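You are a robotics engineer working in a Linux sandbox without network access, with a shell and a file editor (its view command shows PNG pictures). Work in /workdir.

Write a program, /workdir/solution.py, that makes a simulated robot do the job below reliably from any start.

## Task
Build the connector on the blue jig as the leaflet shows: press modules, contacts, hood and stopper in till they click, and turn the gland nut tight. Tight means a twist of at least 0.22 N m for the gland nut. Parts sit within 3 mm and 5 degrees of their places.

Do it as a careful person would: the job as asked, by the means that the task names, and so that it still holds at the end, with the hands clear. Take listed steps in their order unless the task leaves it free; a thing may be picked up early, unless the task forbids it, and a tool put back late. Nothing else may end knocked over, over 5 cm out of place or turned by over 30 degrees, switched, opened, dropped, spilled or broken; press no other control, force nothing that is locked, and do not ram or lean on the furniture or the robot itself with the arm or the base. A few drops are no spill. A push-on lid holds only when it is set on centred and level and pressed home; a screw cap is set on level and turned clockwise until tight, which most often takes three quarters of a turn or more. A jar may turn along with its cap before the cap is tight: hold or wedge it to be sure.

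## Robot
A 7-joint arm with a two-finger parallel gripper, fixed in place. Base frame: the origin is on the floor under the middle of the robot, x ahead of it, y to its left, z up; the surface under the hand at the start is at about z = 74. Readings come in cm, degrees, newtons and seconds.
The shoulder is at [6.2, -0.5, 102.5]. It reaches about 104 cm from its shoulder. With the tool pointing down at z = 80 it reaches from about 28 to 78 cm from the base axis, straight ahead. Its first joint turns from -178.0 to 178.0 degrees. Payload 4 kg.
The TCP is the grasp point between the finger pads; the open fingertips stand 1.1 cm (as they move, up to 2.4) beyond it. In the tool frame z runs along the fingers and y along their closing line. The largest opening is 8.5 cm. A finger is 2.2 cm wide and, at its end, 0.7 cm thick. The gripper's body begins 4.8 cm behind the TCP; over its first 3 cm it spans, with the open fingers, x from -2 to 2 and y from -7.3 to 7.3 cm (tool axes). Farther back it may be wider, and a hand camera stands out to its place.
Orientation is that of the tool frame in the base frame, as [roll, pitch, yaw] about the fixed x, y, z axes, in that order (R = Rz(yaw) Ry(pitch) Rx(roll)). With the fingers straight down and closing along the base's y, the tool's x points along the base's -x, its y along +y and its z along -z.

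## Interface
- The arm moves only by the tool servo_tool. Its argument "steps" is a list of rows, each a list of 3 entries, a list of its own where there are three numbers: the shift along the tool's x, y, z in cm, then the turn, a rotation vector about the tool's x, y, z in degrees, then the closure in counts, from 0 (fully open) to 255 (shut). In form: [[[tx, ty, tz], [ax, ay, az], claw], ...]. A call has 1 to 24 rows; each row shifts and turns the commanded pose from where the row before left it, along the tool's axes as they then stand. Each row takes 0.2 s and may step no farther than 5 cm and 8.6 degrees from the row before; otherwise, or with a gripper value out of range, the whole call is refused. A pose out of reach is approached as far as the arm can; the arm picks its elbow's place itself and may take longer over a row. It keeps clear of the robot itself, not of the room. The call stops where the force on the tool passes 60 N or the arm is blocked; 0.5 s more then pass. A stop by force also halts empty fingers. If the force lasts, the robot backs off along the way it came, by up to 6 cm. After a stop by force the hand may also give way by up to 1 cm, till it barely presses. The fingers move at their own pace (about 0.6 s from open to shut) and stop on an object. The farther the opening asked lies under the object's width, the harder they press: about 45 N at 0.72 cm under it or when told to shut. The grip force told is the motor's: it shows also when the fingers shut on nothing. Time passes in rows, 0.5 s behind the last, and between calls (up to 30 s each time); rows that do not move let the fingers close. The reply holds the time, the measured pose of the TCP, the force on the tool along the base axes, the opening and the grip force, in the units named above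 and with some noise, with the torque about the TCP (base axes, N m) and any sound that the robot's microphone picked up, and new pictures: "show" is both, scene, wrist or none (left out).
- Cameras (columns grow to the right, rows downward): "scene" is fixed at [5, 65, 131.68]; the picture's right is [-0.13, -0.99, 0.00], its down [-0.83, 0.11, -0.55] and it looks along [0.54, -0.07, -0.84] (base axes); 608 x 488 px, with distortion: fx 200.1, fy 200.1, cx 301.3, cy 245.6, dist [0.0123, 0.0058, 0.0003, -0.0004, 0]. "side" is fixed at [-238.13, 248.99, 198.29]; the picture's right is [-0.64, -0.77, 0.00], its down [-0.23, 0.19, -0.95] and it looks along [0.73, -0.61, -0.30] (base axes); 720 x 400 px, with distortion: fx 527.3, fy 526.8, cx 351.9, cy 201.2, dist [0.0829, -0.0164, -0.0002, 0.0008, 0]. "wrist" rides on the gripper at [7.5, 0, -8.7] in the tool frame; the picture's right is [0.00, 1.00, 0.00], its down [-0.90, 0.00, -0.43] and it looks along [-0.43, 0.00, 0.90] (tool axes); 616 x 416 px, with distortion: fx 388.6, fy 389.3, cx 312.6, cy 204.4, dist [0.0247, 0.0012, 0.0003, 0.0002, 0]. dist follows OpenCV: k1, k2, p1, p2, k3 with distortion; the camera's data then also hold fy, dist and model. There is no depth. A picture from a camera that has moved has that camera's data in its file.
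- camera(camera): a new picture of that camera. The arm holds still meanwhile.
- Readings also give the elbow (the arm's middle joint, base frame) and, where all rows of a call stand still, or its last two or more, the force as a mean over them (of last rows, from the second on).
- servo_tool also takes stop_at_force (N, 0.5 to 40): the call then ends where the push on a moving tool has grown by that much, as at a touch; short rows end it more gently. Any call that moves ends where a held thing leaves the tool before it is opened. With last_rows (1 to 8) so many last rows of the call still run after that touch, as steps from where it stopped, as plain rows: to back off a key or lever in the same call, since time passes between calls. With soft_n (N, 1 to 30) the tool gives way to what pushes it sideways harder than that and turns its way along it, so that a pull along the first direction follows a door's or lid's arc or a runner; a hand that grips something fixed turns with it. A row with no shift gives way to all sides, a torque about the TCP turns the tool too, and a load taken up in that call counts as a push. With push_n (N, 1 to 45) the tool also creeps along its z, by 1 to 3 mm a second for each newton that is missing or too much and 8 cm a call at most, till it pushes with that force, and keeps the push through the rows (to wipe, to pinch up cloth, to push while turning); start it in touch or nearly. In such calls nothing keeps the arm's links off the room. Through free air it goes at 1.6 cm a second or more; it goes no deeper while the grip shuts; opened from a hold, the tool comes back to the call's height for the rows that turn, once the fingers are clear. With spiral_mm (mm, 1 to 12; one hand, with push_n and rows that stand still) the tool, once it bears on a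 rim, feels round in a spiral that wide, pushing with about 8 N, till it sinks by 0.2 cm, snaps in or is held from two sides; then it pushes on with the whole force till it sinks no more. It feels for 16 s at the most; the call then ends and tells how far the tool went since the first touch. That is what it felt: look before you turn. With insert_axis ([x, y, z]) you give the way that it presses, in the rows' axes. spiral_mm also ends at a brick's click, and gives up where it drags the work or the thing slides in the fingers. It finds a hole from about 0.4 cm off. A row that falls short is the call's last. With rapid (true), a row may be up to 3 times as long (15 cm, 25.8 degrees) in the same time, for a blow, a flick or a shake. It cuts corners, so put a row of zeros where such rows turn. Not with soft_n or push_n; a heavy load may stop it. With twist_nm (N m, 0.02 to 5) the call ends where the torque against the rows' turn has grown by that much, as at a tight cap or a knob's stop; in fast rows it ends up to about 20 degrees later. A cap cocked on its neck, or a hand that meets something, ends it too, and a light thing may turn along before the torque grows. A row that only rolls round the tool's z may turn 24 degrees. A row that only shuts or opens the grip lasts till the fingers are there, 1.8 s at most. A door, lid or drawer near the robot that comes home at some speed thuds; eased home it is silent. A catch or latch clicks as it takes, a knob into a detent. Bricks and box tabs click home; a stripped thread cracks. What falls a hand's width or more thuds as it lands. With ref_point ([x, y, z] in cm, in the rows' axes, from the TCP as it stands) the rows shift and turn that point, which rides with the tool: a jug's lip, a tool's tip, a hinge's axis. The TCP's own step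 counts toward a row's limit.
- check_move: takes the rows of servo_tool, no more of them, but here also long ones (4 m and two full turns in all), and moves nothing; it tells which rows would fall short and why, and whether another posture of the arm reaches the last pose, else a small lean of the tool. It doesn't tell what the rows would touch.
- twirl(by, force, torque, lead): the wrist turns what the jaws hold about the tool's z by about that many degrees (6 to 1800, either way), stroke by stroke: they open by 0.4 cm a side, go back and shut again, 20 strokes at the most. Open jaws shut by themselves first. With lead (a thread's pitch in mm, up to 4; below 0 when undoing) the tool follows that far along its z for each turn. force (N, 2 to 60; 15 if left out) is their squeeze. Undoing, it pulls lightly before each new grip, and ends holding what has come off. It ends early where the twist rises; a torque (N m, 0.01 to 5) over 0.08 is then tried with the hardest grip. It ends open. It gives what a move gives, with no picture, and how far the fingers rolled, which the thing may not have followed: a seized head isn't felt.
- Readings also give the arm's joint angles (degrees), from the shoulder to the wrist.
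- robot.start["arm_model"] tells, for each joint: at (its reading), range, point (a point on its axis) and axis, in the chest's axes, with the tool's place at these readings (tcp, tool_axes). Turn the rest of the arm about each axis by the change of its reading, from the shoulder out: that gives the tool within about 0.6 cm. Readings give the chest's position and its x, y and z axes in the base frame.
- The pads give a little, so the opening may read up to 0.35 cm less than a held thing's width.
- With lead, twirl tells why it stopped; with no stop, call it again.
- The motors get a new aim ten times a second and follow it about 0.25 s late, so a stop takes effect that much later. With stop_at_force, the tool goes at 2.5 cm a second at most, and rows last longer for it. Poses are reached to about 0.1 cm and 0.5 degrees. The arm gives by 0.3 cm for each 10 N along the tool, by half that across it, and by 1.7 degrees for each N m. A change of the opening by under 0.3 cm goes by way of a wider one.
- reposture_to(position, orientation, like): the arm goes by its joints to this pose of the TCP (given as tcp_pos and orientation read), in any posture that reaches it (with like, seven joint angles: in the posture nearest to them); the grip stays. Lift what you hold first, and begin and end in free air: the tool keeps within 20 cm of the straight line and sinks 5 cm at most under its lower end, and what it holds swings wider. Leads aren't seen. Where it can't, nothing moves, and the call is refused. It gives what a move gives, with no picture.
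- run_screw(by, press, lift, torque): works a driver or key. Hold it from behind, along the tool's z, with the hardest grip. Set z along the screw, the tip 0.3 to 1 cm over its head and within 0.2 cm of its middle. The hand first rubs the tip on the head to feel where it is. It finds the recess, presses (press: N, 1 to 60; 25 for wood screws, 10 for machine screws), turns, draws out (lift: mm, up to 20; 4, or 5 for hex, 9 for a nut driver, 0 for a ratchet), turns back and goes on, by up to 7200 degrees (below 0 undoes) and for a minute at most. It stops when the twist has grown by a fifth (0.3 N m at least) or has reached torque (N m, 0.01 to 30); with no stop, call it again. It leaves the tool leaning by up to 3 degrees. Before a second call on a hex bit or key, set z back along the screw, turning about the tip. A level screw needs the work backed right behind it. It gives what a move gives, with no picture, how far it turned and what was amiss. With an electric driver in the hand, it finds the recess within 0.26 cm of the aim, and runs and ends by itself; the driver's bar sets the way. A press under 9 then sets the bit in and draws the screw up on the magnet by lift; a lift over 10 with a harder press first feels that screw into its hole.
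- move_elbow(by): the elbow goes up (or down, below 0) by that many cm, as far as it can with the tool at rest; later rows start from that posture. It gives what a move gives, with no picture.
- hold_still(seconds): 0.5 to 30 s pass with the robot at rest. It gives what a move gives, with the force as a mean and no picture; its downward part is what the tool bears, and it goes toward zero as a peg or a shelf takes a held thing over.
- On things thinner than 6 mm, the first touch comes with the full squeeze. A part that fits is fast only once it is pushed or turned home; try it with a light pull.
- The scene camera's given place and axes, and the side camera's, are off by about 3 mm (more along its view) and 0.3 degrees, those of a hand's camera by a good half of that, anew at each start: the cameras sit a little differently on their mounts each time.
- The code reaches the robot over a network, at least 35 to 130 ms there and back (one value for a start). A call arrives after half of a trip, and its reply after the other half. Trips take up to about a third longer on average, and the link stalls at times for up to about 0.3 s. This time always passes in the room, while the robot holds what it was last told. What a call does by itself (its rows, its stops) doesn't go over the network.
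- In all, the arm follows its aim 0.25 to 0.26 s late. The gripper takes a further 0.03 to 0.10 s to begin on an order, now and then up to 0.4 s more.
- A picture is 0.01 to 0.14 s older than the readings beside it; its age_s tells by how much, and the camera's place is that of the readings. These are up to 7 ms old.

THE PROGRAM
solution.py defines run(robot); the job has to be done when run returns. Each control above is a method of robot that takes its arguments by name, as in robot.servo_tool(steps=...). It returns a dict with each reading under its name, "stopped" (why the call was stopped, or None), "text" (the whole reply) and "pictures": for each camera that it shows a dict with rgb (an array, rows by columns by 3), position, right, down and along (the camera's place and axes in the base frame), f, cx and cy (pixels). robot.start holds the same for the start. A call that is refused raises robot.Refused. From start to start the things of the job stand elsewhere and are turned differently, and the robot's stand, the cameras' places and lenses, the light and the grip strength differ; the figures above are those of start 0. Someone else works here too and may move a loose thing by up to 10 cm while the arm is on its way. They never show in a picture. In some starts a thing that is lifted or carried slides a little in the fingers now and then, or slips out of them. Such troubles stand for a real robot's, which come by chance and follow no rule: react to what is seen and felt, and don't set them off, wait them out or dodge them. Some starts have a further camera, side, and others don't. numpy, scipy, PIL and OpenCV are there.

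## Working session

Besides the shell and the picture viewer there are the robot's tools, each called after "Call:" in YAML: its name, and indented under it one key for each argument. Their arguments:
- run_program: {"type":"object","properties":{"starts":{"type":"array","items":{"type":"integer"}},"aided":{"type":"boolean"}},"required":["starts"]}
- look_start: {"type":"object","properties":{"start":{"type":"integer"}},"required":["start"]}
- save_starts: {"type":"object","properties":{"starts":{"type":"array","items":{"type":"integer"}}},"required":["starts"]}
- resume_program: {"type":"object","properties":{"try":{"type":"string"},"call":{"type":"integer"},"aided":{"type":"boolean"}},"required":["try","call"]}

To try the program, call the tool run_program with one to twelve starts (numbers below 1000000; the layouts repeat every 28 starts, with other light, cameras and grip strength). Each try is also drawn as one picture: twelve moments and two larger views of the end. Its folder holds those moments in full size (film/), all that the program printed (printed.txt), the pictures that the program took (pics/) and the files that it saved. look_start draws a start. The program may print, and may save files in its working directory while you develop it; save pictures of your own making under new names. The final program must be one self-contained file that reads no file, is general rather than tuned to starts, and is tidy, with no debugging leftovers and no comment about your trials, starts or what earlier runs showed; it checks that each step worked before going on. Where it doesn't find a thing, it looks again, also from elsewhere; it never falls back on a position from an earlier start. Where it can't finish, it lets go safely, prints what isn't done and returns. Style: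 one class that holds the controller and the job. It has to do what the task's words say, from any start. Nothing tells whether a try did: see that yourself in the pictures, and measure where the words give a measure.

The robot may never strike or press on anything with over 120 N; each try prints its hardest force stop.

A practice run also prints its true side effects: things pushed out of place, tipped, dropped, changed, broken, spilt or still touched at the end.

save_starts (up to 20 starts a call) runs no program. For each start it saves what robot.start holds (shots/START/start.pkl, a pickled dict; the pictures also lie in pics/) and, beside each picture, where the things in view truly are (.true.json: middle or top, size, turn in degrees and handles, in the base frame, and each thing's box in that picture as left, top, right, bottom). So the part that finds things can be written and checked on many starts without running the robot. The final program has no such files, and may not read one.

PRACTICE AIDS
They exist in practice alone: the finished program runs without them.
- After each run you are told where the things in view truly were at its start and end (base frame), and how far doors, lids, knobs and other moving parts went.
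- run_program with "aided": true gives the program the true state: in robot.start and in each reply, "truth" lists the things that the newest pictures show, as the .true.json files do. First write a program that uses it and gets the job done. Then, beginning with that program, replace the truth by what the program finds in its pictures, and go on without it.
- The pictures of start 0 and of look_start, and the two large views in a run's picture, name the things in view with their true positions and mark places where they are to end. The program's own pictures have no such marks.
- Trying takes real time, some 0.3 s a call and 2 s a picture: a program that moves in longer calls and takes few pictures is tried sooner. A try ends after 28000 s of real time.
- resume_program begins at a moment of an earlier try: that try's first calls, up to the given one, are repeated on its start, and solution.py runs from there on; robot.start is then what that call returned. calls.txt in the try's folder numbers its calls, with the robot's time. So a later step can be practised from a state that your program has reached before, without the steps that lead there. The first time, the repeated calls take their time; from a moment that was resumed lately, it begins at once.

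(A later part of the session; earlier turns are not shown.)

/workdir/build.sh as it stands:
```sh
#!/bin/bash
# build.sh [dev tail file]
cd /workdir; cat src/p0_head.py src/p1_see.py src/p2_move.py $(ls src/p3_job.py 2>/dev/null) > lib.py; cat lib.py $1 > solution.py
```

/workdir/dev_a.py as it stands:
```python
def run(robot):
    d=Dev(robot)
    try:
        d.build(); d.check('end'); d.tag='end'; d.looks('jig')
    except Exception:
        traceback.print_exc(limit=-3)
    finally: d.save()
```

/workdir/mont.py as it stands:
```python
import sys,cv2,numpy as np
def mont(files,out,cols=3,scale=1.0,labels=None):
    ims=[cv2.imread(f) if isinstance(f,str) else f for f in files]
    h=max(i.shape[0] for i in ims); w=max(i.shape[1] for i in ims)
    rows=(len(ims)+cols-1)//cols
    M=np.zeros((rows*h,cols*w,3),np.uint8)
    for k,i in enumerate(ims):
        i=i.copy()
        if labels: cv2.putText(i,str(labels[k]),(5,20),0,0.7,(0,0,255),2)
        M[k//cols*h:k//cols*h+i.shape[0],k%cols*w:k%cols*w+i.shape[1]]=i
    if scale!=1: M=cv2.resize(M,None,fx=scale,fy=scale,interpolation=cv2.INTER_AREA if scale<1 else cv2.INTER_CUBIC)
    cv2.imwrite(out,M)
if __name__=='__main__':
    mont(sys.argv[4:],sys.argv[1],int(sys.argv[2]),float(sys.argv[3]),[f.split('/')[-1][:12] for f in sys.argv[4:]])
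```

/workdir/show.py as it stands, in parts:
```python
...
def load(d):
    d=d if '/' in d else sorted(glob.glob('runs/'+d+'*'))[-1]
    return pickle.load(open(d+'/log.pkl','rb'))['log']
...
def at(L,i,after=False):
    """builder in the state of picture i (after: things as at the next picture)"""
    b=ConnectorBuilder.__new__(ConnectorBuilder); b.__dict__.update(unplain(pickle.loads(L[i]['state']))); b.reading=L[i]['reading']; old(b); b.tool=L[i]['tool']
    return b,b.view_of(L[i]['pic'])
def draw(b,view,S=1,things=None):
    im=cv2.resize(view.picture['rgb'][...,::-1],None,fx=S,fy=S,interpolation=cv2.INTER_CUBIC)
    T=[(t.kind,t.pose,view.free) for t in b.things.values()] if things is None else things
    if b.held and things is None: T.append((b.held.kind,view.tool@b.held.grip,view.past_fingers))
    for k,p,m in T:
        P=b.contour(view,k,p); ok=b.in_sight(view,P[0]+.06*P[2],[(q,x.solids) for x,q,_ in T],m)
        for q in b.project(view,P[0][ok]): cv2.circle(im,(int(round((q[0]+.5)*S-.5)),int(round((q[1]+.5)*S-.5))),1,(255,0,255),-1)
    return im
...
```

View /workdir/runs/031_start17/film.png

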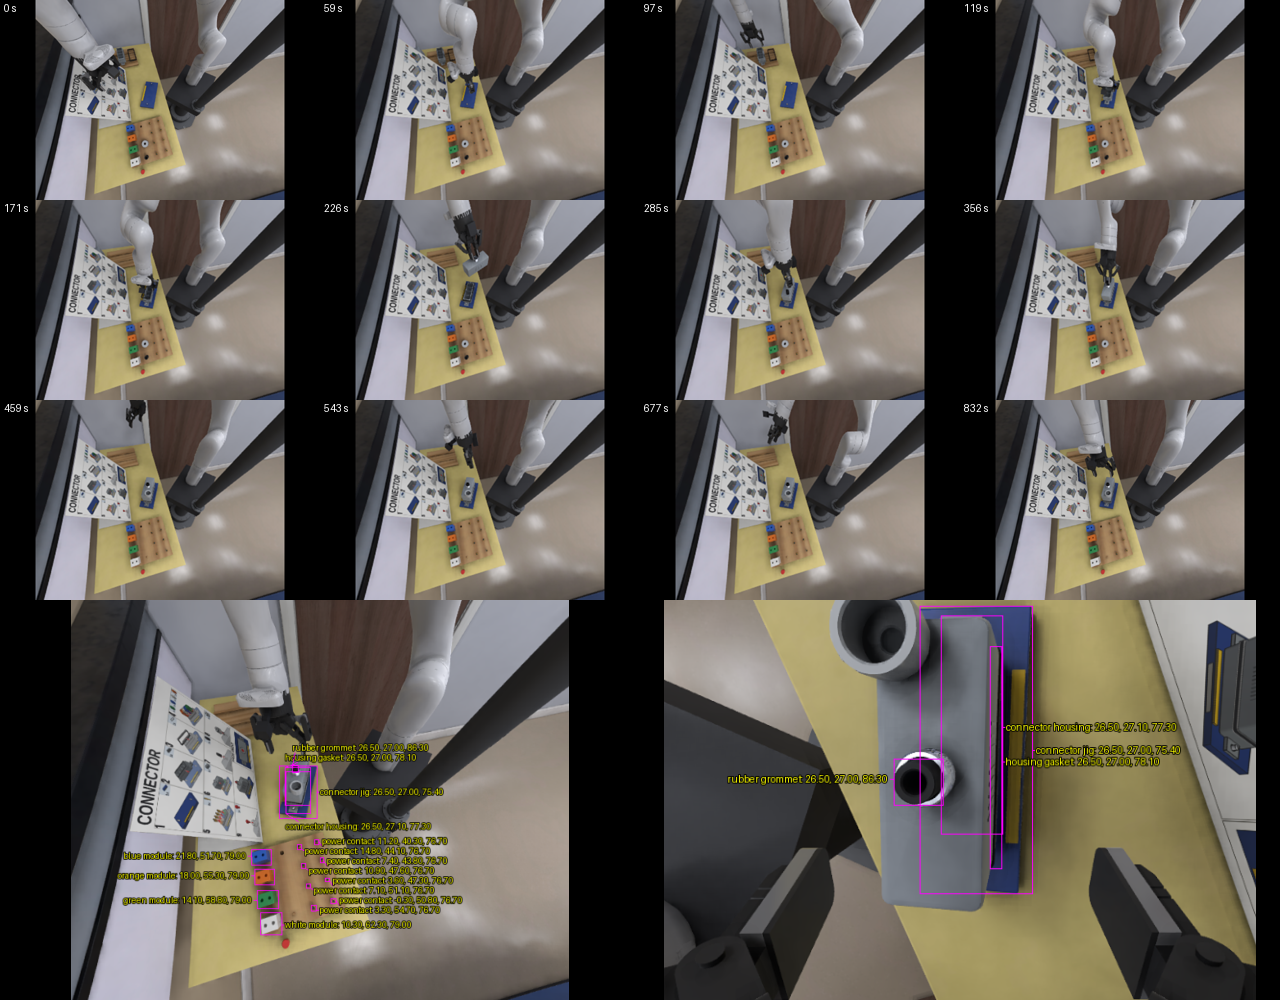

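```bash
cd /workdir && export OMP_NUM_THREADS=1 OPENBLAS_NUM_THREADS=1; cat > t35.py <<'E'
from show import *
ims=[]
for d,i in (('runs/031_start19',28),('runs/031_start19',27),('runs/031_start14',62),('runs/031_start14',64)):
    L=load(d); ims.append(draw(*at(L,i),1))
mont(ims,'tmp/a.png',2,1,['']*4)
E
python t35.py
```

```text
(no output)
```

View /workdir/tmp/a.png

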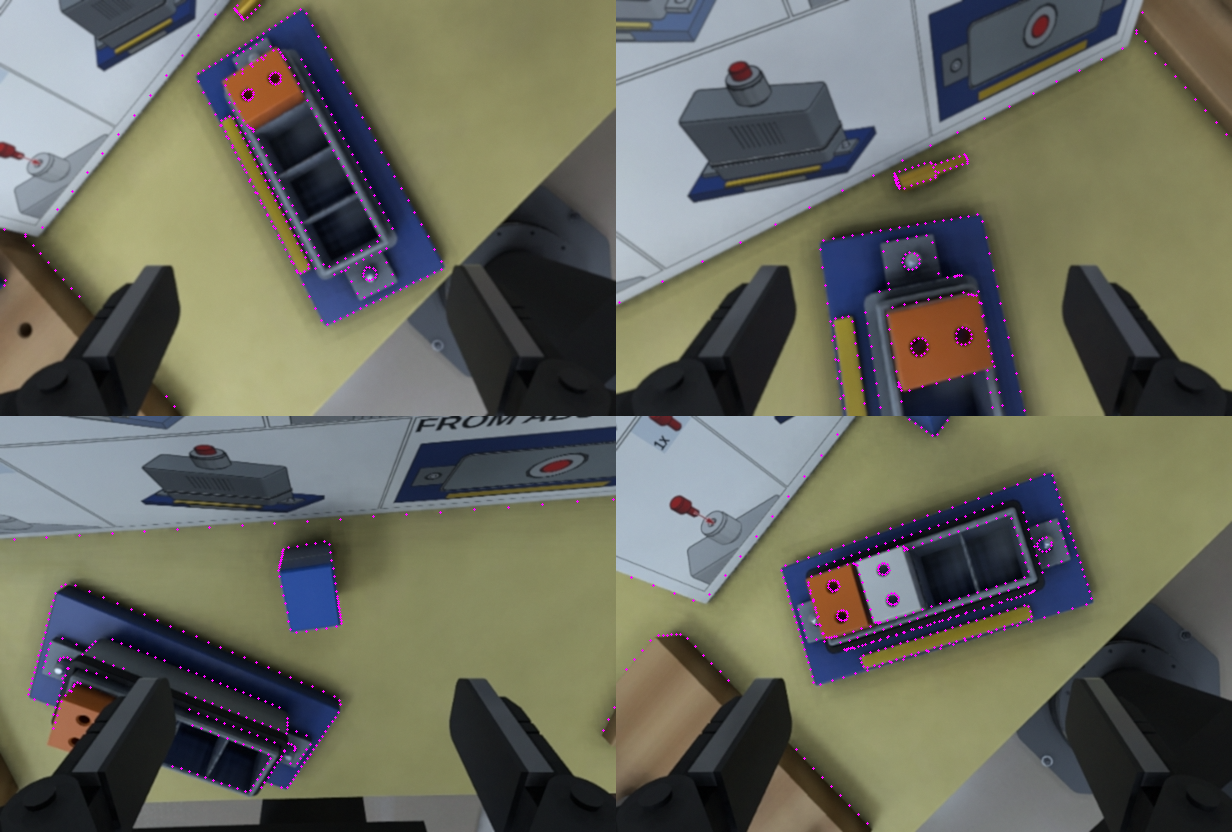

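```bash
cd /workdir && ./build.sh "dev.py dev_a.py" && python -c "import ast;ast.parse(open('solution.py').read())"
```

```text
(no output)
```

Call:
run_program:
  starts: [33,34,37,38,39,41,43,46,50,53,54,35]
  aided: true

```text
start 33: the program ran to its end; ended at 871 s after 436 calls; force stops 0; side effects: none; picture: runs/032_start33/film.png
truly, at the start (base frame, cm): connector jig middle [33.1, 40.3, 75.4], turned -44.0 degrees; connector housing middle [70.3, 20.3, 78.1], turned -32.0 degrees; housing gasket middle [65.7, 13.0, 76.5], turned -32.0 degrees; rubber grommet middle [9.6, 71.4, 78.0], turned -41.0 degrees; orange module middle [20.9, 68.4, 79.0], turned -41.0 degrees; power contact middle [2.8, 63.6, 76.7], turned -41.0 degrees; power contact middle [6.2, 67.5, 76.7], turned -41.0 degrees; white module middle [13.0, 75.3, 79.0], turned -41.0 degrees; power contact middle [6.7, 60.2, 76.7], turned -41.0 degrees; power contact middle [10.1, 64.1, 76.7], turned -41.0 degrees; blue module middle [19.1, 62.2, 79.0], turned 51.0 degrees; power contact middle [10.6, 56.7, 76.7], turned -41.0 degrees; power contact middle [14.0, 60.6, 76.7], turned -41.0 degrees; green module middle [17.0, 71.9, 79.0], turned -41.0 degrees; power contact middle [14.5, 53.3, 76.7], turned -41.0 degrees; power contact middle [17.9, 57.2, 76.7], turned -41.0 degrees
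truly, at the end (base frame, cm): connector jig middle [33.1, 40.3, 75.4], turned -44.0 degrees; connector housing middle [33.1, 40.3, 77.3], turned -44.0 degrees; housing gasket middle [33.1, 40.4, 78.1], turned 136.0 degrees; white module middle [32.0, 41.5, 78.3], turned -44.0 degrees; blue module middle [34.2, 39.3, 78.3], turned 136.0 degrees; green module middle [36.5, 37.1, 78.3], turned -44.0 degrees; connector hood middle [33.1, 40.3, 82.5], turned 136.0 degrees; gland nut middle [33.1, 40.3, 86.8], turned -70.0 degrees; gland stopper middle [33.1, 40.3, 87.9], turned 98.0 degrees; connector leaflet middle [49.7, 52.0, 87.3], turned -44.0 degrees; connector parts block middle [13.7, 64.3, 75.6], turned -42.0 degrees; connector shell rest middle [70.3, 20.2, 75.1], turned -33.0 degrees
Trouble: the fingers did not shut on the hood
Trouble: the fingers did not shut on the hood
The connector is built.

start 34: the program ran to its end; ended at 1334 s after 623 calls; force stops 0; side effects: none; picture: runs/032_start34/film.png
truly, at the start (base frame, cm): connector jig middle [37.3, 32.6, 75.4], turned -140.0 degrees; connector housing middle [49.9, 15.7, 75.9], turned 73.0 degrees; housing gasket middle [69.3, 3.7, 76.5], turned -38.0 degrees; rubber grommet middle [16.7, 60.8, 78.0], turned -47.0 degrees; orange module middle [27.6, 56.8, 79.0], turned -47.0 degrees; power contact middle [9.1, 53.7, 76.7], turned -47.0 degrees; white module middle [20.5, 64.4, 79.0], turned -47.0 degrees; power contact middle [16.4, 53.5, 76.7], turned -47.0 degrees; blue module middle [31.1, 53.0, 79.0], turned -47.0 degrees; power contact middle [20.0, 49.7, 76.7], turned -47.0 degrees; green module middle [24.0, 60.6, 79.0], turned -47.0 degrees; power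 contact middle [19.8, 42.3, 76.7], turned -47.0 degrees; power contact middle [23.6, 45.9, 76.7], turned -47.0 degrees; connector hood middle [90.2, 14.9, 78.6], turned -97.0 degrees; gland nut middle [22.0, 55.1, 78.0], turned -47.0 degrees; gland stopper middle [38.8, 58.5, 75.3], turned -30.0 degrees
truly, at the end (base frame, cm): connector jig middle [37.3, 32.6, 75.4], turned -140.0 degrees; connector housing middle [37.3, 32.6, 77.3], turned -139.0 degrees; housing gasket middle [37.3, 32.6, 78.1], turned 40.0 degrees; white module middle [38.5, 33.6, 78.3], turned -140.0 degrees; connector hood middle [37.3, 32.6, 82.5], turned 40.0 degrees; gland nut middle [37.3, 32.6, 86.8], turned -94.0 degrees; gland stopper middle [37.3, 32.6, 87.9], turned -127.0 degrees; connector leaflet middle [57.9, 43.7, 87.3], turned -45.0 degrees; connector parts block middle [20.0, 53.2, 75.6], turned -47.0 degrees; connector shell rest middle [74.5, 10.5, 75.1], turned -38.0 degrees
The first module does not click: turning the housing round.
Trouble: the hood does not go in
Trouble: the hood does not go in
The connector is built.

start 37: the program ran to its end; ended at 873 s after 410 calls; force stops 0; side effects: none; picture: runs/032_start37/film.png
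truly, at the start (base frame, cm): connector jig middle [38.8, 22.8, 75.4], turned -52.0 degrees; connector housing middle [67.9, 12.0, 78.1], turned -38.0 degrees; housing gasket middle [62.6, 5.2, 76.5], turned -38.0 degrees; orange module middle [27.6, 66.5, 79.0], turned -48.0 degrees; white module middle [20.7, 74.3, 79.0], turned -48.0 degrees; blue module middle [31.0, 62.6, 79.0], turned -48.0 degrees; green module middle [24.1, 70.4, 79.0], turned -48.0 degrees; connector hood middle [73.1, 18.8, 80.2], turned -38.0 degrees; gland nut middle [22.0, 65.0, 78.0], turned -48.0 degrees; connector leaflet middle [52.2, 45.9, 87.3], turned -44.0 degrees
truly, at the end (base frame, cm): connector jig middle [39.0, 22.8, 75.4], turned -52.0 degrees; connector housing middle [39.0, 22.7, 77.3], turned -52.0 degrees; housing gasket middle [39.0, 22.8, 78.1], turned -51.0 degrees; orange module middle [36.0, 26.4, 78.3], turned -51.0 degrees; white module middle [38.0, 24.0, 78.3], turned 128.0 degrees; blue module middle [40.0, 21.5, 78.3], turned 128.0 degrees; green module middle [41.9, 19.0, 78.3], turned 128.0 degrees; connector hood middle [39.0, 22.7, 82.5], turned -52.0 degrees; gland nut middle [39.0, 22.7, 86.8], turned -104.0 degrees; gland stopper middle [39.0, 22.7, 87.9], turned -98.0 degrees; connector leaflet middle [52.2, 45.9, 87.3], turned -44.0 degrees; connector shell rest middle [67.9, 12.0, 75.1], turned -38.0 degrees
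The connector is built.

start 38: the program ran to its end; ended at 800 s after 361 calls; force stops 0; side effects: none; picture: runs/032_start38/film.png
truly, at the start (base frame, cm): connector jig middle [37.2, -3.8, 75.4], turned 120.0 degrees; connector housing middle [46.5, -30.2, 78.1], turned -101.0 degrees; housing gasket middle [38.1, -28.6, 76.5], turned -101.0 degrees; rubber grommet middle [47.4, 47.3, 78.0], turned -101.0 degrees; orange module middle [50.5, 36.1, 79.0], turned -101.0 degrees; power contact middle [37.2, 49.4, 76.7], turned -101.0 degrees; power contact middle [42.3, 48.4, 76.7], turned -101.0 degrees; white module middle [52.5, 46.3, 79.0], turned -101.0 degrees; power contact middle [36.2, 44.3, 76.7], turned -101.0 degrees; power contact middle [41.3, 43.3, 76.7], turned -101.0 degrees; blue module middle [49.4, 31.0, 79.0], turned -101.0 degrees; power contact middle [35.2, 39.2, 76.7], turned -101.0 degrees; power contact middle [40.3, 38.2, 76.7], turned -101.0 degrees; green module middle [51.5, 41.2, 79.0], turned -101.0 degrees; power contact middle [34.1, 34.1, 76.7], turned -101.0 degrees; power contact middle [39.2, 33.1, 76.7], turned -101.0 degrees
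truly, at the end (base frame, cm): connector jig middle [37.1, -3.8, 75.4], turned 120.0 degrees; connector housing middle [37.1, -3.8, 77.3], turned 120.0 degrees; housing gasket middle [37.1, -3.8, 78.1], turned -60.0 degrees; rubber grommet middle [50.3, 5.3, 74.9], turned -57.0 degrees; orange module middle [39.5, -7.9, 78.3], turned 120.0 degrees; white module middle [37.9, -5.2, 78.3], turned 120.0 degrees; blue module middle [36.4, -2.5, 78.3], turned 120.0 degrees; green module middle [34.8, 0.3, 78.3], turned 120.0 degrees; connector hood middle [37.1, -3.8, 82.5], turned 120.0 degrees; gland nut middle [45.9, 39.6, 78.0], turned -101.0 degrees; gland stopper middle [43.0, 10.5, 75.3], turned 28.0 degrees; connector leaflet middle [61.9, 5.0, 87.3], turned -90.0 degrees; connector shell rest middle [46.5, -30.2, 75.1], turned -101.0 degrees
Trouble: stopped on the way: stopped in row 15: the held thing left the tool; the commanded pose is now the measured one
Trouble: stopped on the way: stopped in row 23: the held thing left the tool; the commanded pose is now the measured one
Trouble: no way to hold the grommet
Trouble: no way to hold the grommet
Trouble: no way to hold the grommet
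Trouble: no way to hold the grommet
Trouble: no way to hold the grommet
Giving up: the grommet could not be fitted. Not fitted: grommet, nut, stopper

start 39: the program ran to its end; ended at 864 s after 428 calls; force stops 0; side effects: none; picture: runs/032_start39/film.png
truly, at the start (base frame, cm): connector jig middle [31.5, 38.5, 75.4], turned -45.0 degrees; connector housing middle [59.2, 15.6, 78.1], turned -54.0 degrees; housing gasket middle [52.3, 10.5, 76.5], turned -54.0 degrees; rubber grommet middle [6.2, 74.9, 78.0], turned -43.0 degrees; orange module middle [17.3, 71.6, 79.0], turned -43.0 degrees; power contact middle [-0.9, 67.3, 76.7], turned -43.0 degrees; power contact middle [2.6, 71.1, 76.7], turned -43.0 degrees; white module middle [9.7, 78.7, 79.0], turned -43.0 degrees; power contact middle [2.9, 63.7, 76.7], turned -43.0 degrees; power contact middle [6.4, 67.5, 76.7], turned -43.0 degrees; blue module middle [15.6, 65.9, 79.0], turned -107.0 degrees; power contact middle [6.7, 60.2, 76.7], turned -43.0 degrees; power contact middle [10.2, 64.0, 76.7], turned -43.0 degrees; green module middle [13.5, 75.2, 79.0], turned -43.0 degrees; power contact middle [10.5, 56.7, 76.7], turned -43.0 degrees; power contact middle [14.1, 60.5, 76.7], turned -43.0 degrees
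truly, at the end (base frame, cm): connector jig middle [31.6, 38.5, 75.4], turned -44.0 degrees; connector housing middle [31.6, 38.5, 77.3], turned -44.0 degrees; housing gasket middle [31.6, 38.5, 78.1], turned 136.0 degrees; connector hood middle [31.6, 38.5, 82.5], turned 136.0 degrees; gland nut middle [31.6, 38.5, 86.8], turned -85.0 degrees; gland stopper middle [31.6, 38.5, 87.9], turned -177.0 degrees; connector leaflet middle [43.6, 50.8, 87.3], turned -44.0 degrees; connector shell rest middle [59.2, 15.6, 75.1], turned -54.0 degrees; connector parts block middle [10.3, 67.6, 75.6], turned -42.0 degrees
The connector is built.

start 41: the program ran to its end; ended at 1346 s after 634 calls; force stops 0; side effects: none; picture: runs/032_start41/film.png
truly, at the start (base frame, cm): connector jig middle [29.4, 36.2, 75.4], turned 151.0 degrees; connector housing middle [46.8, 23.6, 75.9], turned 98.0 degrees; housing gasket middle [60.2, 1.1, 76.5], turned -48.0 degrees; rubber grommet middle [13.2, 67.7, 78.0], turned -35.0 degrees; orange module middle [24.7, 66.0, 79.0], turned -35.0 degrees; power contact middle [7.2, 59.1, 76.7], turned -35.0 degrees; power contact middle [10.2, 63.4, 76.7], turned -35.0 degrees; white module middle [16.1, 72.0, 79.0], turned -35.0 degrees; power contact middle [11.5, 56.2, 76.7], turned -35.0 degrees; power contact middle [14.5, 60.4, 76.7], turned -35.0 degrees; blue module middle [28.9, 63.1, 79.0], turned -35.0 degrees; power contact middle [15.8, 53.2, 76.7], turned -35.0 degrees; power contact middle [18.8, 57.5, 76.7], turned -35.0 degrees; green module middle [20.4, 69.0, 79.0], turned -35.0 degrees; power contact middle [20.1, 50.2, 76.7], turned -35.0 degrees; power contact middle [23.0, 54.5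, 76.7], turned -35.0 degrees
truly, at the end (base frame, cm): connector jig middle [30.2, 35.8, 75.4], turned 152.0 degrees; connector housing middle [30.2, 35.8, 77.3], turned 152.0 degrees; housing gasket middle [30.2, 35.8, 78.1], turned -28.0 degrees; connector hood middle [30.2, 35.8, 82.5], turned -28.0 degrees; gland nut middle [30.2, 35.8, 86.8], turned 13.0 degrees; gland stopper middle [30.2, 35.8, 87.9], turned -42.0 degrees; connector leaflet middle [53.6, 45.7, 87.3], turned -45.0 degrees; connector parts block middle [18.2, 61.1, 75.6], turned -35.0 degrees
The first module does not click: turning the housing round.
Trouble: the white is not home
Trouble: the white is not to be found
The connector is built.

start 43: the program ran to its end; ended at 720 s after 222 calls; force stops 0; side effects: none; picture: runs/032_start43/film.png
truly, at the start (base frame, cm): connector jig middle [28.5, 34.4, 75.4], turned -60.0 degrees; connector housing middle [61.0, 18.6, 78.1], turned -36.0 degrees; housing gasket middle [55.9, 11.7, 76.5], turned -36.0 degrees; orange module middle [16.6, 65.9, 79.0], turned -45.0 degrees; white module middle [9.2, 73.3, 79.0], turned -45.0 degrees; blue module middle [20.2, 62.2, 79.0], turned -45.0 degrees; green module middle [12.9, 69.6, 79.0], turned -45.0 degrees; connector hood middle [74.5, 30.7, 78.5], turned -64.0 degrees; gland nut middle [11.0, 64.1, 78.0], turned -45.0 degrees; connector leaflet middle [43.8, 50.8, 87.3], turned -45.0 degrees; connector parts block middle [9.2, 62.2, 75.6], turned -45.0 degrees; connector shell rest middle [61.0, 18.6, 75.1], turned -36.0 degrees
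truly, at the end (base frame, cm): connector jig middle [28.1, 34.0, 75.4], turned -60.0 degrees; connector housing middle [40.6, 23.8, 75.9], turned -150.0 degrees; housing gasket middle [55.9, 11.7, 76.5], turned -36.0 degrees; orange module middle [16.6, 65.9, 79.0], turned -45.0 degrees; white module middle [9.2, 73.3, 79.0], turned -45.0 degrees; blue module middle [20.2, 62.2, 79.0], turned -45.0 degrees; green module middle [12.9, 69.6, 79.0], turned -45.0 degrees; connector hood middle [74.5, 30.7, 78.5], turned -64.0 degrees; gland nut middle [11.0, 64.1, 78.0], turned -45.0 degrees; connector leaflet middle [43.8, 50.8, 87.3], turned -45.0 degrees; connector shell rest middle [61.0, 18.6, 75.1], turned -36.0 degrees; connector parts block middle [9.2, 62.2, 75.6], turned -45.0 degrees
Trouble: the housing is not home
Trouble: the housing does not go in
Trouble: the housing does not go in
Trouble: the housing does not go in
Trouble: stopped on the way up: stopped in row 3: the held thing left the tool; the commanded pose is now the measured one
Trouble: the housing does not go in
Giving up: the housing could not be fitted. Not fitted: housing, gasket, orange, white, blue, green, contact, contact, contact, contact, contact, contact, contact, contact, hood, grommet, nut, stopper

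start 46: the program ran to its end; ended at 1112 s after 551 calls; force stops 0; side effects: none; picture: runs/032_start46/film.png
truly, at the start (base frame, cm): connector jig middle [35.3, 31.2, 75.4], turned -60.0 degrees; connector housing middle [56.8, 11.4, 76.6], turned -146.0 degrees; housing gasket middle [65.0, 0.3, 76.5], turned -47.0 degrees; rubber grommet middle [21.5, 66.6, 78.0], turned -48.0 degrees; orange module middle [32.3, 62.3, 79.0], turned -48.0 degrees; power contact middle [13.8, 59.7, 76.7], turned -48.0 degrees; white module middle [25.4, 70.0, 79.0], turned -48.0 degrees; power contact middle [17.2, 55.8, 76.7], turned -48.0 degrees; power contact middle [21.1, 59.2, 76.7], turned -48.0 degrees; blue module middle [35.8, 58.4, 79.0], turned -48.0 degrees; power contact middle [20.7, 51.9, 76.7], turned -48.0 degrees; power contact middle [24.6, 55.4, 76.7], turned -48.0 degrees; green module middle [28.9, 66.2, 79.0], turned -48.0 degrees; power contact middle [24.1, 48.0, 76.7], turned -48.0 degrees; power contact middle [28.0, 51.5, 76.7], turned -48.0 degrees; connector hood middle [77.5, 12.1, 80.2], turned -47.0 degrees
truly, at the end (base frame, cm): connector jig middle [35.3, 31.2, 75.4], turned -60.0 degrees; connector housing middle [35.3, 31.2, 77.3], turned -60.0 degrees; housing gasket middle [35.3, 31.1, 78.1], turned 120.0 degrees; orange module middle [32.9, 35.3, 78.3], turned -60.0 degrees; blue module middle [36.1, 29.8, 78.3], turned -60.0 degrees; green module middle [37.6, 27.1, 78.3], turned -60.0 degrees; connector hood middle [35.3, 31.2, 82.5], turned 120.0 degrees; gland nut middle [35.3, 31.2, 86.8], turned -91.0 degrees; gland stopper middle [35.3, 31.2, 87.9], turned 153.0 degrees; connector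 leaflet middle [57.3, 42.3, 87.3], turned -45.0 degrees; connector parts block middle [24.7, 59.1, 75.6], turned -48.0 degrees
The first module does not click: turning the housing round.
The connector is built.

start 50: the program ran to its end; ended at 882 s after 447 calls; force stops 0; side effects: none; picture: runs/032_start50/film.png
truly, at the start (base frame, cm): connector jig middle [45.7, 13.9, 75.4], turned 85.0 degrees; connector housing middle [44.4, -24.9, 78.1], turned -82.0 degrees; housing gasket middle [35.9, -26.1, 76.5], turned -82.0 degrees; rubber grommet middle [47.4, 53.5, 78.0], turned -79.0 degrees; orange module middle [52.5, 43.0, 79.0], turned -82.0 degrees; power contact middle [37.2, 51.6, 76.7], turned -79.0 degrees; power contact middle [42.3, 52.5, 76.7], turned -79.0 degrees; white module middle [52.5, 54.5, 79.0], turned -79.0 degrees; power contact middle [38.2, 46.4, 76.7], turned -79.0 degrees; power contact middle [43.3, 47.4, 76.7], turned -79.0 degrees; blue module middle [55.5, 39.1, 79.0], turned -79.0 degrees; power contact middle [39.2, 41.3, 76.7], turned -79.0 degrees; power contact middle [44.3, 42.3, 76.7], turned -79.0 degrees; green module middle [53.5, 49.4, 79.0], turned -79.0 degrees; power contact middle [40.1, 36.2, 76.7], turned -79.0 degrees; power contact middle [45.2, 37.2, 76.7], turned -79.0 degrees
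truly, at the end (base frame, cm): connector jig middle [45.7, 13.8, 75.4], turned 85.0 degrees; connector housing middle [45.7, 13.9, 77.3], turned 85.0 degrees; housing gasket middle [45.8, 13.9, 78.1], turned 85.0 degrees; orange module middle [45.3, 9.1, 78.3], turned -95.0 degrees; white module middle [45.6, 12.3, 78.3], turned -95.0 degrees; blue module middle [45.9, 15.4, 78.3], turned -95.0 degrees; green module middle [46.1, 18.6, 78.3], turned -95.0 degrees; connector hood middle [45.7, 13.9, 82.5], turned 85.0 degrees; gland nut middle [45.7, 13.9, 86.8], turned 148.0 degrees; gland stopper middle [45.7, 13.9, 87.9], turned -116.0 degrees; connector leaflet middle [61.9, 10.0, 87.3], turned -90.0 degrees; connector parts block middle [46.4, 45.2, 75.6], turned -79.0 degrees; connector shell rest middle [44.4, -24.9, 75.1], turned -82.0 degrees
Trouble: row 1 steps farther than a row can; nothing moved
The connector is built.

start 53: the program ran to its end; ended at 828 s after 411 calls; force stops 0; side effects: none; picture: runs/032_start53/film.png
truly, at the start (base frame, cm): connector jig middle [31.5, 38.5, 75.4], turned -45.0 degrees; connector housing middle [60.8, 18.5, 78.1], turned -53.0 degrees; housing gasket middle [53.9, 13.3, 76.5], turned -53.0 degrees; orange module middle [19.4, 70.3, 79.0], turned -48.0 degrees; white module middle [12.4, 78.1, 79.0], turned -48.0 degrees; blue module middle [22.8, 66.4, 79.0], turned -48.0 degrees; green module middle [15.9, 74.2, 79.0], turned -48.0 degrees; connector hood middle [67.7, 23.6, 80.2], turned -53.0 degrees; gland nut middle [13.7, 68.8, 78.0], turned -48.0 degrees; connector leaflet middle [43.9, 51.1, 87.3], turned -45.0 degrees; connector shell rest middle [60.8, 18.5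, 75.1], turned -53.0 degrees
truly, at the end (base frame, cm): connector jig middle [31.5, 38.5, 75.4], turned -45.0 degrees; connector housing middle [31.5, 38.6, 77.3], turned -45.0 degrees; housing gasket middle [31.5, 38.6, 78.1], turned 135.0 degrees; orange module middle [28.1, 41.9, 78.3], turned -45.0 degrees; white module middle [30.4, 39.7, 78.3], turned -45.0 degrees; blue module middle [32.6, 37.4, 78.3], turned -45.0 degrees; green module middle [34.8, 35.2, 78.3], turned -45.0 degrees; connector hood middle [31.5, 38.6, 82.5], turned 135.0 degrees; gland nut middle [31.5, 38.6, 86.8], turned -89.0 degrees; gland stopper middle [31.5, 38.6, 87.9], turned 26.0 degrees; connector leaflet middle [43.9, 51.1, 87.3], turned -45.0 degrees; connector shell rest middle [60.8, 18.5, 75.1], turned -53.0 degrees; connector parts block middle [11.9, 67.1, 75.6], turned -48.0 degrees
The connector is built.

start 54: the program ran to its end; ended at 1006 s after 476 calls; force stops 0; side effects: none; picture: runs/032_start54/film.png
truly, at the start (base frame, cm): connector jig middle [34.2, 36.2, 75.4], turned -163.0 degrees; connector housing middle [64.6, 10.6, 78.1], turned -48.0 degrees; housing gasket middle [58.3, 4.8, 76.5], turned -48.0 degrees; rubber grommet middle [14.1, 65.1, 78.0], turned -52.0 degrees; orange module middle [24.6, 60.2, 79.0], turned -52.0 degrees; power contact middle [5.9, 58.7, 76.7], turned -52.0 degrees; power contact middle [10.0, 61.9, 76.7], turned -52.0 degrees; white module middle [18.2, 68.3, 79.0], turned -52.0 degrees; power contact middle [9.1, 54.6, 76.7], turned -52.0 degrees; power contact middle [13.2, 57.8, 76.7], turned -52.0 degrees; blue module middle [27.8, 56.1, 79.0], turned -52.0 degrees; power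 contact middle [12.3, 50.5, 76.7], turned -52.0 degrees; power contact middle [16.4, 53.7, 76.7], turned -52.0 degrees; green module middle [17.9, 61.2, 79.0], turned -69.0 degrees; power contact middle [15.6, 46.4, 76.7], turned -52.0 degrees; power contact middle [19.6, 49.6, 76.7], turned -52.0 degrees
truly, at the end (base frame, cm): connector jig middle [34.5, 36.2, 75.4], turned -163.0 degrees; connector housing middle [34.5, 36.2, 77.3], turned -163.0 degrees; housing gasket middle [34.5, 36.2, 78.1], turned 17.0 degrees; orange module middle [39.0, 37.6, 78.3], turned -162.0 degrees; white module middle [36.0, 36.6, 78.3], turned -163.0 degrees; blue module middle [33.0, 35.7, 78.3], turned -163.0 degrees; green module middle [30.0, 34.8, 78.3], turned 17.0 degrees; connector hood middle [34.5, 36.2, 82.5], turned 17.0 degrees; gland nut middle [34.5, 36.2, 86.8], turned 167.0 degrees; gland stopper middle [34.5, 36.2, 87.9], turned 172.0 degrees; connector leaflet middle [54.4, 47.3, 87.3], turned -45.0 degrees; connector parts block middle [16.8, 57.4, 75.6], turned -52.0 degrees; connector shell rest middle [64.6, 10.5, 75.1], turned -48.0 degrees
Trouble: the green does not go in
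Trouble: the green does not go in
The connector is built.

start 35: the program ran to its end; ended at 877 s after 439 calls; force stops 0; side effects: none; picture: runs/032_start35/film.png
truly, at the start (base frame, cm): connector jig middle [41.2, 6.3, 75.4], turned 74.0 degrees; connector housing middle [55.4, -24.5, 78.1], turned -85.0 degrees; housing gasket middle [46.9, -25.2, 76.5], turned -85.0 degrees; orange module middle [57.8, 43.4, 79.0], turned -90.0 degrees; white module middle [57.7, 53.8, 79.0], turned -90.0 degrees; blue module middle [57.8, 38.2, 79.0], turned -90.0 degrees; green module middle [57.8, 48.6, 79.0], turned -90.0 degrees; connector hood middle [64.0, -23.8, 80.2], turned -85.0 degrees; gland nut middle [52.6, 46.0, 78.0], turned -90.0 degrees; connector shell rest middle [55.4, -24.5, 75.1], turned -85.0 degrees; connector leaflet middle [61.6, 11.6, 87.3], turned -86.0 degrees
truly, at the end (base frame, cm): connector jig middle [41.2, 6.3, 75.4], turned 74.0 degrees; connector housing middle [41.2, 6.2, 77.3], turned 74.0 degrees; housing gasket middle [41.2, 6.3, 78.1], turned 74.0 degrees; white module middle [40.8, 4.7, 78.3], turned -107.0 degrees; green module middle [42.5, 10.8, 78.3], turned -106.0 degrees; connector hood middle [41.2, 6.2, 82.5], turned 74.0 degrees; gland nut middle [41.2, 6.2, 86.8], turned -133.0 degrees; gland stopper middle [41.2, 6.2, 87.9], turned -177.0 degrees; connector leaflet middle [61.6, 11.6, 87.3], turned -86.0 degrees; connector shell rest middle [55.4, -24.5, 75.1], turned -85.0 degrees
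The connector is built.
```

```bash
cd /workdir; sed -n '/CK housing/,$p' runs/032_start43/trace.txt | cut -c1-190 | head -75
```

```text
== CK housing call 20 t=76.1 cpu=39
  #21 servo 24  p[48.58, 19.15, 91.87] f[0.5, 0.8, -0.1] tq0.04 w8.51 j3 37.9 j7 -40.1   
  #22 servo 8  p[52.82, 19.6, 94.35] f[0.6, -0.1, -0.7] tq0.01 w8.51 j3 55.6 j7 -75.2   
  #23 move_ 0 {'by': 2.875005292140486} p[52.82, 19.58, 94.35] f[-0.1, -0.2, 0.3] tq0.02 w8.51 j3 21.2 j7 -111.7   
 pic 8 housing look_at<looks
  #25 servo 24  p[61.66, 15.11, 95.39] f[-0.3, -0.3, -0.1] tq0.02 w8.51 j3 -32.6 j7 48.6   
  #26 servo 2  p[62.45, 15.48, 96.19] f[0.6, 0.9, -0.4] tq0.01 w8.51 j3 -36.2 j7 58.5   
 pic 9 housing look_at<looks
 find housing True 0.90 [60.97 18.6  78.07] err [-0.03  0.   -0.03] yaw -0.5 tilt 0.0/0
 plan housing (5.4, 0.6) yaw 0 lean 0 roll 0 slant 0 cost 1.14 cpu 0
  #28 servo 19  p[61.01, 18.56, 86.52] f[1.1, -0.1, -0.7] tq0.0 w6.81 j3 0.8 j7 -54.8   
 pic 10 housing hover<pick
 track housing True m0.95 s0.64 [ 0.05  0.    0.    0.    0.   -0.1 ] [61.02 18.61 78.07] err [ 0.02  0.01 -0.03] yaw -0.6 tilt 0.0/0
  #30 servo 4  p[60.9, 18.57, 82.45] f[-0.5, -1.2, -0.6] tq0.04 w6.81 j3 0.8 j7 -54.2   
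  #31 servo 11 {'stop_at_force': 6} p[60.99, 18.61, 78.81] f[0.9, -0.3, -0.2] tq0.03 w6.81 j3 -0.3 j7 -54.9   
  #32 servo 1  p[60.99, 18.61, 78.82] f[0.1, 0.6, -0.3] tq0.04 w5.39 j3 -0.4 j7 -54.9   
  #33 servo 3  p[61.06, 18.55, 82.34] f[0.0, 0.2, -3.4] tq-0.01 w5.39 j3 -0.3 j7 -54.8   
  #34 servo 20  p[28.48, 34.54, 81.99] f[0.2, 0.3, -3.8] tq-0.02 w5.39 j3 4.9 j7 -113.1   
 pic 11 housing check_hold<check_hold
 hold m0.94 s0.33 [ 0.08  0.03 -0.1   0.    0.02  0.  ] moved [ 0.08  0.03 -0.1 ] 0.0 [28.51 34.43 81.35] err [ 0.01 -0.07  0.05] yaw -0.5 tilt 0.2/0
  #36 servo 6  p[34.58, 37.88, 93.87] f[0.0, -0.7, -2.9] tq0.02 w5.39 j3 4.6 j7 -111.2   
 pic 12 housing measure_assembly<bring
 track jig True m0.83 s0.52 [0.02 0.07 0.   0.   0.   0.15] [28.51 34.51 75.37] err [ 0.01  0.11 -0.03] yaw -0.4 tilt 0.0/0
  #38 servo 6  p[28.36, 34.59, 81.99] f[-0.1, 0.0, -4.5] tq0.01 w5.39 j3 3.4 j7 -113.6   
 pic 13 housing check_hold<check_hold
 hold m0.95 s0.33 [ 0.08  0.03 -0.1   0.    0.01  0.  ] moved [ 0.08  0.03 -0.1 ] 0.0 [28.39 34.49 81.35] err [ 0.09 -0.11  0.05] yaw 0.4 tilt 0.4/0
  #40 servo 2  p[28.5, 34.59, 80.34] f[0.3, 0.7, -2.9] tq0.01 w5.39 j3 3.8 j7 -113.7   
  #41 servo 1  p[28.41, 34.68, 79.74] f[0.4, 0.0, -3.1] tq-0.01 w5.39 j3 3.6 j7 -113.4   
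  #42 servo 1  p[28.44, 34.49, 79.65] f[-0.8, -0.8, -3.4] tq0.0 w5.39 j3 3.6 j7 -113.3   
  #43 servo 1  p[28.5, 34.59, 79.63] f[1.1, -0.4, -3.1] tq-0.03 w5.39 j3 3.6 j7 -113.3   
  #44 servo 9 {'stop_at_force': 8} p[28.55, 34.54, 79.13] f[0.0, -1.6, -2.5] tq-0.02 w5.39 j3 3.7 j7 -113.1 stopped in row 6: TOUCH  
  #45 servo 8 {'push_n': 8, 'insert_axis': [-0.0, -0.0, 1.0], 'spiral_mm': 4} p[27.86, 33.9, 77.88] f[5.2, -1.7, 2.8] tq0.1 w5.39 j3 4.4 j7 -112.5   [-0.64, -0.59, -0.11]
  #46 servo 1  p[27.86, 33.88, 77.89] f[0.6, -0.4, 0.5] tq-0.01 w6.04 j3 4.5 j7 -112.4   
 inserted left -0.02 clicked False
  #47 servo 4  p[27.43, 34.07, 81.52] f[-0.9, -0.1, -0.2] tq0.0 w6.04 j3 5.5 j7 -113.4   
  #48 servo 3  p[27.4, 33.97, 84.56] f[0.0, 0.2, -0.3] tq0.01 w8.55 j3 6.2 j7 -113.9   
 pic 14 housing make_fast<do_step
 track jig False m0.47 s0.59 [ 0.19 -0.15  0.    0.    0.   -0.84] [28.51 34.51 75.37] err [ 0.61  0.61 -0.03] yaw 0.6 tilt 0.0/0
 lies_on False m0.38 s0.62 [-0.05 -0.07 -0.13 -0.27  0.09  0.73] [27.89 33.78 77.25] err [-0.01 -0.12 -0.05] yaw -0.0 tilt 0.2/0
 TROUBLE the housing is not home
  #50 servo 5  p[27.54, 34.03, 89.05] f[0.2, -0.3, -0.5] tq-0.03 w8.55 j3 6.9 j7 -114.5   
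== CK housing call 50 t=153.9 cpu=45
  #51 servo 18  p[26.15, 31.09, 90.24] f[0.4, 0.2, -0.2] tq-0.03 w8.55 j3 -23.0 j7 -13.0   
 pic 15 housing look_at<has_landed
 track jig True m0.52 s0.80 [ 0.2  -0.17  0.    0.    0.   -0.76] [28.71 34.34 75.37] err [ 0.81  0.44 -0.03] yaw -0.1 tilt 0.0/0
 lies_on False m0.62 s0.74 [-0.02  0.06  0.1  -0.67 -0.31 -0.07] [27.89 33.78 77.25] err [-0.01 -0.12 -0.05] yaw -0.0 tilt 0.2/0
  #53 servo 15  p[32.04, 20.72, 93.86] f[0.8, 0.9, 0.5] tq0.0 w8.55 j3 -67.2 j7 86.9   
  #54 move_ 0 {'by': 7.432956019181432} p[31.97, 20.73, 93.77] f[-0.6, 0.9, 0.5] tq0.0 w8.55 j3 -29.7 j7 118.2   
 pic 16 housing look_at<look_round
  #56 servo 14  p[31.81, 39.64, 97.6] f[-0.2, 0.0, 0.0] tq0.03 w8.55 j3 -8.0 j7 -3.3   
 pic 17 housing look_at<look_round
  #58 servo 13  p[18.8, 30.61, 96.53] f[-0.1, 0.6, -0.3] tq-0.01 w8.55 j3 -19.9 j7 16.4   
 pic 18 housing look_at<look_round
 find housing True 0.86 [27.84 33.84 77.27] err [-0.06 -0.06 -0.03] yaw -0.1 tilt 0.0/0
  #60 servo 18  p[31.1, 22.95, 89.41] f[-0.8, -0.3, 0.1] tq-0.03 w8.55 j3 -9.4 j7 133.6   
 pic 19 housing look_at<look_round
  #62 servo 15  p[30.22, 37.63, 93.23] f[-0.6, -1.1, -0.3] tq0.03 w8.55 j3 12.5 j7 5.7   
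 pic 20 housing look_at<look_round
  #64 servo 13  p[21.29, 30.63, 92.36] f[0.8, 0.5, -0.1] tq0.0 w8.55 j3 6.8 j7 9.7   
 pic 21 housing look_at<look_round
 find housing True 0.89 [27.85 33.86 77.27] err [-0.05 -0.04 -0.03] yaw -0.2 tilt 0.0/0
 plan housing (5.4, 0.6) yaw 180 lean 0 roll 0 slant 0 cost 1.53 cpu 0
  #66 servo 7  p[27.86, 33.77, 85.73] f[0.0, -0.9, -0.4] tq0.01 w6.86 j3 -1.1 j7 61.2   
 pic 22 housing hover<pick
 track housing True m0.86 s0.62 [ 0.    0.08  0.    0.    0.   -0.13] [27.86 33.94 77.27] err [-0.04  0.04 -0.03] yaw -0.3 tilt 0.0/0
  #68 servo 4  p[27.95, 33.92, 81.7] f[-0.2, 0.2, 0.1] tq-0.02 w6.86 j3 -1.3 j7 60.7   
  #69 servo 11 {'stop_at_force': 6} p[27.83, 33.96, 78.1] f[0.1, 0.0, 0.5] tq0.03 w6.86 j3 -1.3 j7 60.1   
  #70 servo 1  p[27.84, 33.96, 78.12] f[0.0, 0.1, 0.4] tq-0.02 w5.41 j3 -1.3 j7 60.1   
  #71 servo 3  p[27.82, 33.84, 81.67] f[-0.3, -0.1, -4.1] tq0.0 w5.41 j3 -1.9 j7 60.0   
  #72 servo 3  p[28.75, 34.54, 81.97] f[0.0, 0.9, -3.6] tq0.02 w5.41 j3 -1.0 j7 61.9   
 pic 23 housing check_hold<check_hold
 hold m0.88 s0.35 [ 0.02  0.   -0.08  0.    0.13  0.  ] moved [ 0.02  0.   -0.08] 0.1 [28.75 34.53 81.22] err [-0.05  0.13  0.12] yaw 0.1 tilt 0.3/0
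  #74 servo 6  p[38.35, 39.66, 87.92] f[0.3, -0.1, -3.9] tq0.01 w5.41 j3 -1.7 j7 67.3   
 pic 24 housing measure_assembly<bring
 track jig False m0.37 s0.51 [-0.03  0.05  0.    0.    0.   -0.31] [28.71 34.34 75.37] err [ 0.81  0.44 -0.03] yaw -0.1 tilt 0.0/0
```

```bash
cd /workdir && sed -n '/pic 24 housing/,$p' runs/032_start43/trace.txt | grep -v ' pic ' | grep -v '^  #.*[0-9]   $' | cut -c1-170 | head -50
```

```text
 track jig False m0.37 s0.51 [-0.03  0.05  0.    0.    0.   -0.31] [28.71 34.34 75.37] err [ 0.81  0.44 -0.03] yaw -0.1 tilt 0.0/0
 track jig True m0.55 s0.52 [-0.02 -0.02  0.    0.    0.   -0.29] [28.69 34.32 75.37] err [ 0.79  0.42 -0.03] yaw -0.4 tilt 0.0/0
 hold m0.92 s0.35 [ 0.02  0.   -0.07  0.    0.15  0.  ] moved [ 0.02  0.   -0.07] 0.1 [28.64 34.37 81.23] err [0.04 0.07 0.03] yaw -0.2 tilt 0.2/0
  #83 servo 11 {'stop_at_force': 8} p[28.75, 34.36, 79.52] f[-0.4, -0.5, -3.7] tq0.01 w5.41 j3 -1.1 j7 61.4 stopped in row 5: TOUCH  
  #84 servo 8 {'push_n': 8, 'insert_axis': [-0.0, 0.01, 1.0], 'spiral_mm': 4} p[28.83, 34.4, 79.44] f[-1.8, 2.0, 4.7] tq-0.08 w5.41 j3 -2.3 j7 59.9   [0.06, 0.03, -0.09]
  #85 servo 8 {'stop_at_force': 8} p[28.81, 34.35, 79.45] f[-0.3, -1.7, 0.7] tq-0.06 w5.41 j3 -2.4 j7 59.7 stopped in row 3: TOUCH  
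 TROUBLE the housing does not go in
 hold m0.95 s0.36 [ 0.01  0.01 -0.09  0.    0.29  0.  ] moved [ 0.02  0.01 -0.09] 0.3 [40.72 23.76 79.23] err [0.12 0.06 0.03] yaw 0.1 tilt 0.4/0
  #90 servo 10 {'stop_at_force': 3} p[40.46, 23.81, 76.65] f[-0.1, -0.4, -3.5] tq0.04 w5.41 j3 14.8 j7 13.4 stopped in row 9: TOUCH  
 put down housing [40.47 23.8  75.92] err [0.07 0.   0.02] yaw 0.2 tilt 0.2/0
== CK housing call 92 t=278.0 cpu=88
 find housing True 0.86 [40.34 23.73 75.87] err [-0.06 -0.07 -0.03] yaw -0.2 tilt 0.0/0
 find housing True 0.86 [40.37 23.75 75.95] err [-0.03 -0.05  0.05] yaw -0.1 tilt 0.5/0
 plan housing (5.4, 0.6) yaw 180 lean 0 roll 0 slant 0 cost 1.70 cpu 0
 track housing True m0.82 s0.62 [ 0.04  0.04  0.    0.    0.   -0.01] [40.41 23.79 75.95] err [ 0.01 -0.01  0.05] yaw -0.1 tilt 0.5/0
 hold m0.89 s0.35 [ 0.08 -0.    0.04  0.    0.56  0.  ] moved [ 0.09 -0.    0.04] 0.6 [28.68 34.38 81.05] err [-0.02  0.08  0.05] yaw -0.4 tilt 1.0/1
 track jig False m0.37 s0.50 [-0.04  0.02  0.    0.    0.   -0.09] [28.69 34.32 75.37] err [ 0.79  0.42 -0.03] yaw -0.4 tilt 0.0/0
 track jig True m0.56 s0.51 [ 0.02 -0.03  0.    0.    0.    0.06] [28.7  34.29 75.37] err [ 0.8   0.39 -0.03] yaw -0.4 tilt 0.0/0
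 hold m0.88 s0.35 [ 0.08 -0.    0.04  0.    0.55  0.  ] moved [ 0.09 -0.    0.04] 0.5 [28.56 34.44 81.26] err [-0.04  0.04  0.06] yaw -0.4 tilt 0.5/1
  #125 servo 11 {'stop_at_force': 8} p[28.67, 34.17, 79.56] f[-0.3, -0.1, -2.9] tq0.0 w5.38 j3 -31.6 j7 30.7 stopped in row 5: TOUCH  
  #126 servo 8 {'push_n': 8, 'insert_axis': [0.01, -0.0, 1.0], 'spiral_mm': 4} p[28.34, 34.09, 78.87] f[0.1, 0.2, -1.7] tq0.0 w5.38 j3 -31.7 j7 30.9 stopped in row 8: it 
  #127 servo 6 {'stop_at_force': 8} p[28.35, 34.09, 78.87] f[-0.3, 0.5, -4.4] tq0.04 w5.38 j3 -31.7 j7 30.8 stopped in row 4: TOUCH  
 TROUBLE the housing does not go in
== CK housing call 128 t=405.2 cpu=138
 hold m0.86 s0.35 [ 0.05 -0.02  0.03  0.    1.78  0.  ] moved [ 0.08 -0.02  0.03] 1.8 [28.63 34.32 81.14] err [-0.07  0.02  0.04] yaw -0.4 tilt 1.5/3
 track jig False m0.38 s0.52 [0.1  0.22 0.   0.   0.   0.82] [28.7  34.29 75.37] err [ 0.6   0.29 -0.03] yaw -1.4 tilt 0.0/0
 track jig True m0.56 s0.54 [0.15 0.21 0.   0.   0.   0.9 ] [28.85 34.5  75.37] err [ 0.75  0.5  -0.03] yaw -0.5 tilt 0.0/0
 hold m0.85 s0.35 [ 0.04 -0.02  0.03  0.    1.79  0.  ] moved [ 0.08 -0.02  0.03] 1.8 [28.52 34.11 81.19] err [-0.08  0.01 -0.01] yaw -0.3 tilt 1.4/2
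  #140 servo 11 {'stop_at_force': 8} p[28.86, 34.55, 79.53] f[-0.9, -0.4, -2.7] tq0.02 w5.38 j3 -30.7 j7 31.3 stopped in row 5: TOUCH  
  #141 servo 8 {'push_n': 8, 'insert_axis': [0.03, 0.0, 1.0], 'spiral_mm': 4} p[28.96, 34.47, 79.41] f[-1.4, 2.0, 5.2] tq0.2 w5.38 j3 -30.7 j7 31.9   [0.1, -0.08, -0.1]
  #142 servo 8 {'stop_at_force': 8} p[28.95, 34.4, 79.4] f[-0.2, -1.0, -2.4] tq0.04 w5.38 j3 -30.7 j7 32.0 stopped in row 4: TOUCH  
 TROUBLE the housing does not go in
 hold m0.91 s0.35 [ 0.05  0.01 -0.07  0.    1.99  0.  ] moved [ 0.09  0.01 -0.07] 2.0 [40.48 23.88 79.41] err [ 0.08 -0.02  0.01] yaw 0.5 tilt 0.0/0
  #147 servo 9 {'stop_at_force': 3} p[40.76, 23.63, 76.63] f[-0.9, 0.5, -2.8] tq-0.02 w5.38 j3 -10.1 j7 -14.6 stopped in row 8: TOUCH  
 put down housing [40.73 23.6  75.95] err [0.03 0.   0.05] yaw -0.5 tilt 0.4/0
== CK housing call 149 t=457.0 cpu=147
 find housing True 0.85 [40.64 23.61 75.87] err [-0.06  0.01 -0.03] yaw -0.5 tilt 0.0/0
 find housing True 0.82 [40.63 23.59 75.87] err [-0.07 -0.01 -0.03] yaw -0.4 tilt 0.0/0
 plan housing (5.4, 0.6) yaw 180 lean 0 roll 0 slant 0 cost 1.06 cpu 0
 track housing True m0.83 s0.63 [0.02 0.04 0.   0.   0.   0.02] [40.65 23.63 75.87] err [-0.05  0.03 -0.03] yaw -0.4 tilt 0.0/0
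  #171 servo 3  p[40.61, 23.68, 80.27] f[1.0, -0.5, -0.2] tq0.0 w0.01 j3 -12.3 j7 -16.3 stopped in row 3: the held thing left the tool  
 TROUBLE stopped on the way up: stopped in row 3: the held thing left the tool; the commanded pose is now the measured one
== CK housing call 173 t=551.9 cpu=194
 find housing True 0.90 [40.55 23.64 75.87] err [-0.05  0.04 -0.03] yaw -0.6 tilt 0.0/0
 find housing True 0.84 [40.57 23.62 75.87] err [-0.03  0.02 -0.03] yaw -0.7 tilt 0.0/0
 plan housing (5.4, 0.6) yaw 180 lean 0 roll 0 slant 0 cost 1.16 cpu 0
 track housing True m0.81 s0.64 [0.06 0.08 0.   0.   0.   0.05] [40.63 23.69 75.87] err [ 0.03  0.09 -0.03] yaw -0.6 tilt 0.0/0
 hold m0.94 s0.34 [ 0.07 -0.01 -0.12  0.    0.05  0.  ] moved [ 0.07 -0.01 -0.12] 0.0 [28.98 34.58 81.18] err [-0.02  0.08  0.08] yaw 0.2 tilt 0.2/0
 track jig False m0.36 s0.52 [-0.05  0.04  0.    0.    0.   -0.01] [28.85 34.5  75.37] err [ 0.75  0.5  -0.03] yaw -0.5 tilt 0.0/0
 track jig True m0.54 s0.52 [ 0.01 -0.04  0.    0.    0.   -0.02] [28.86 34.46 75.37] err [ 0.76  0.46 -0.03] yaw -0.5 tilt 0.0/0
```

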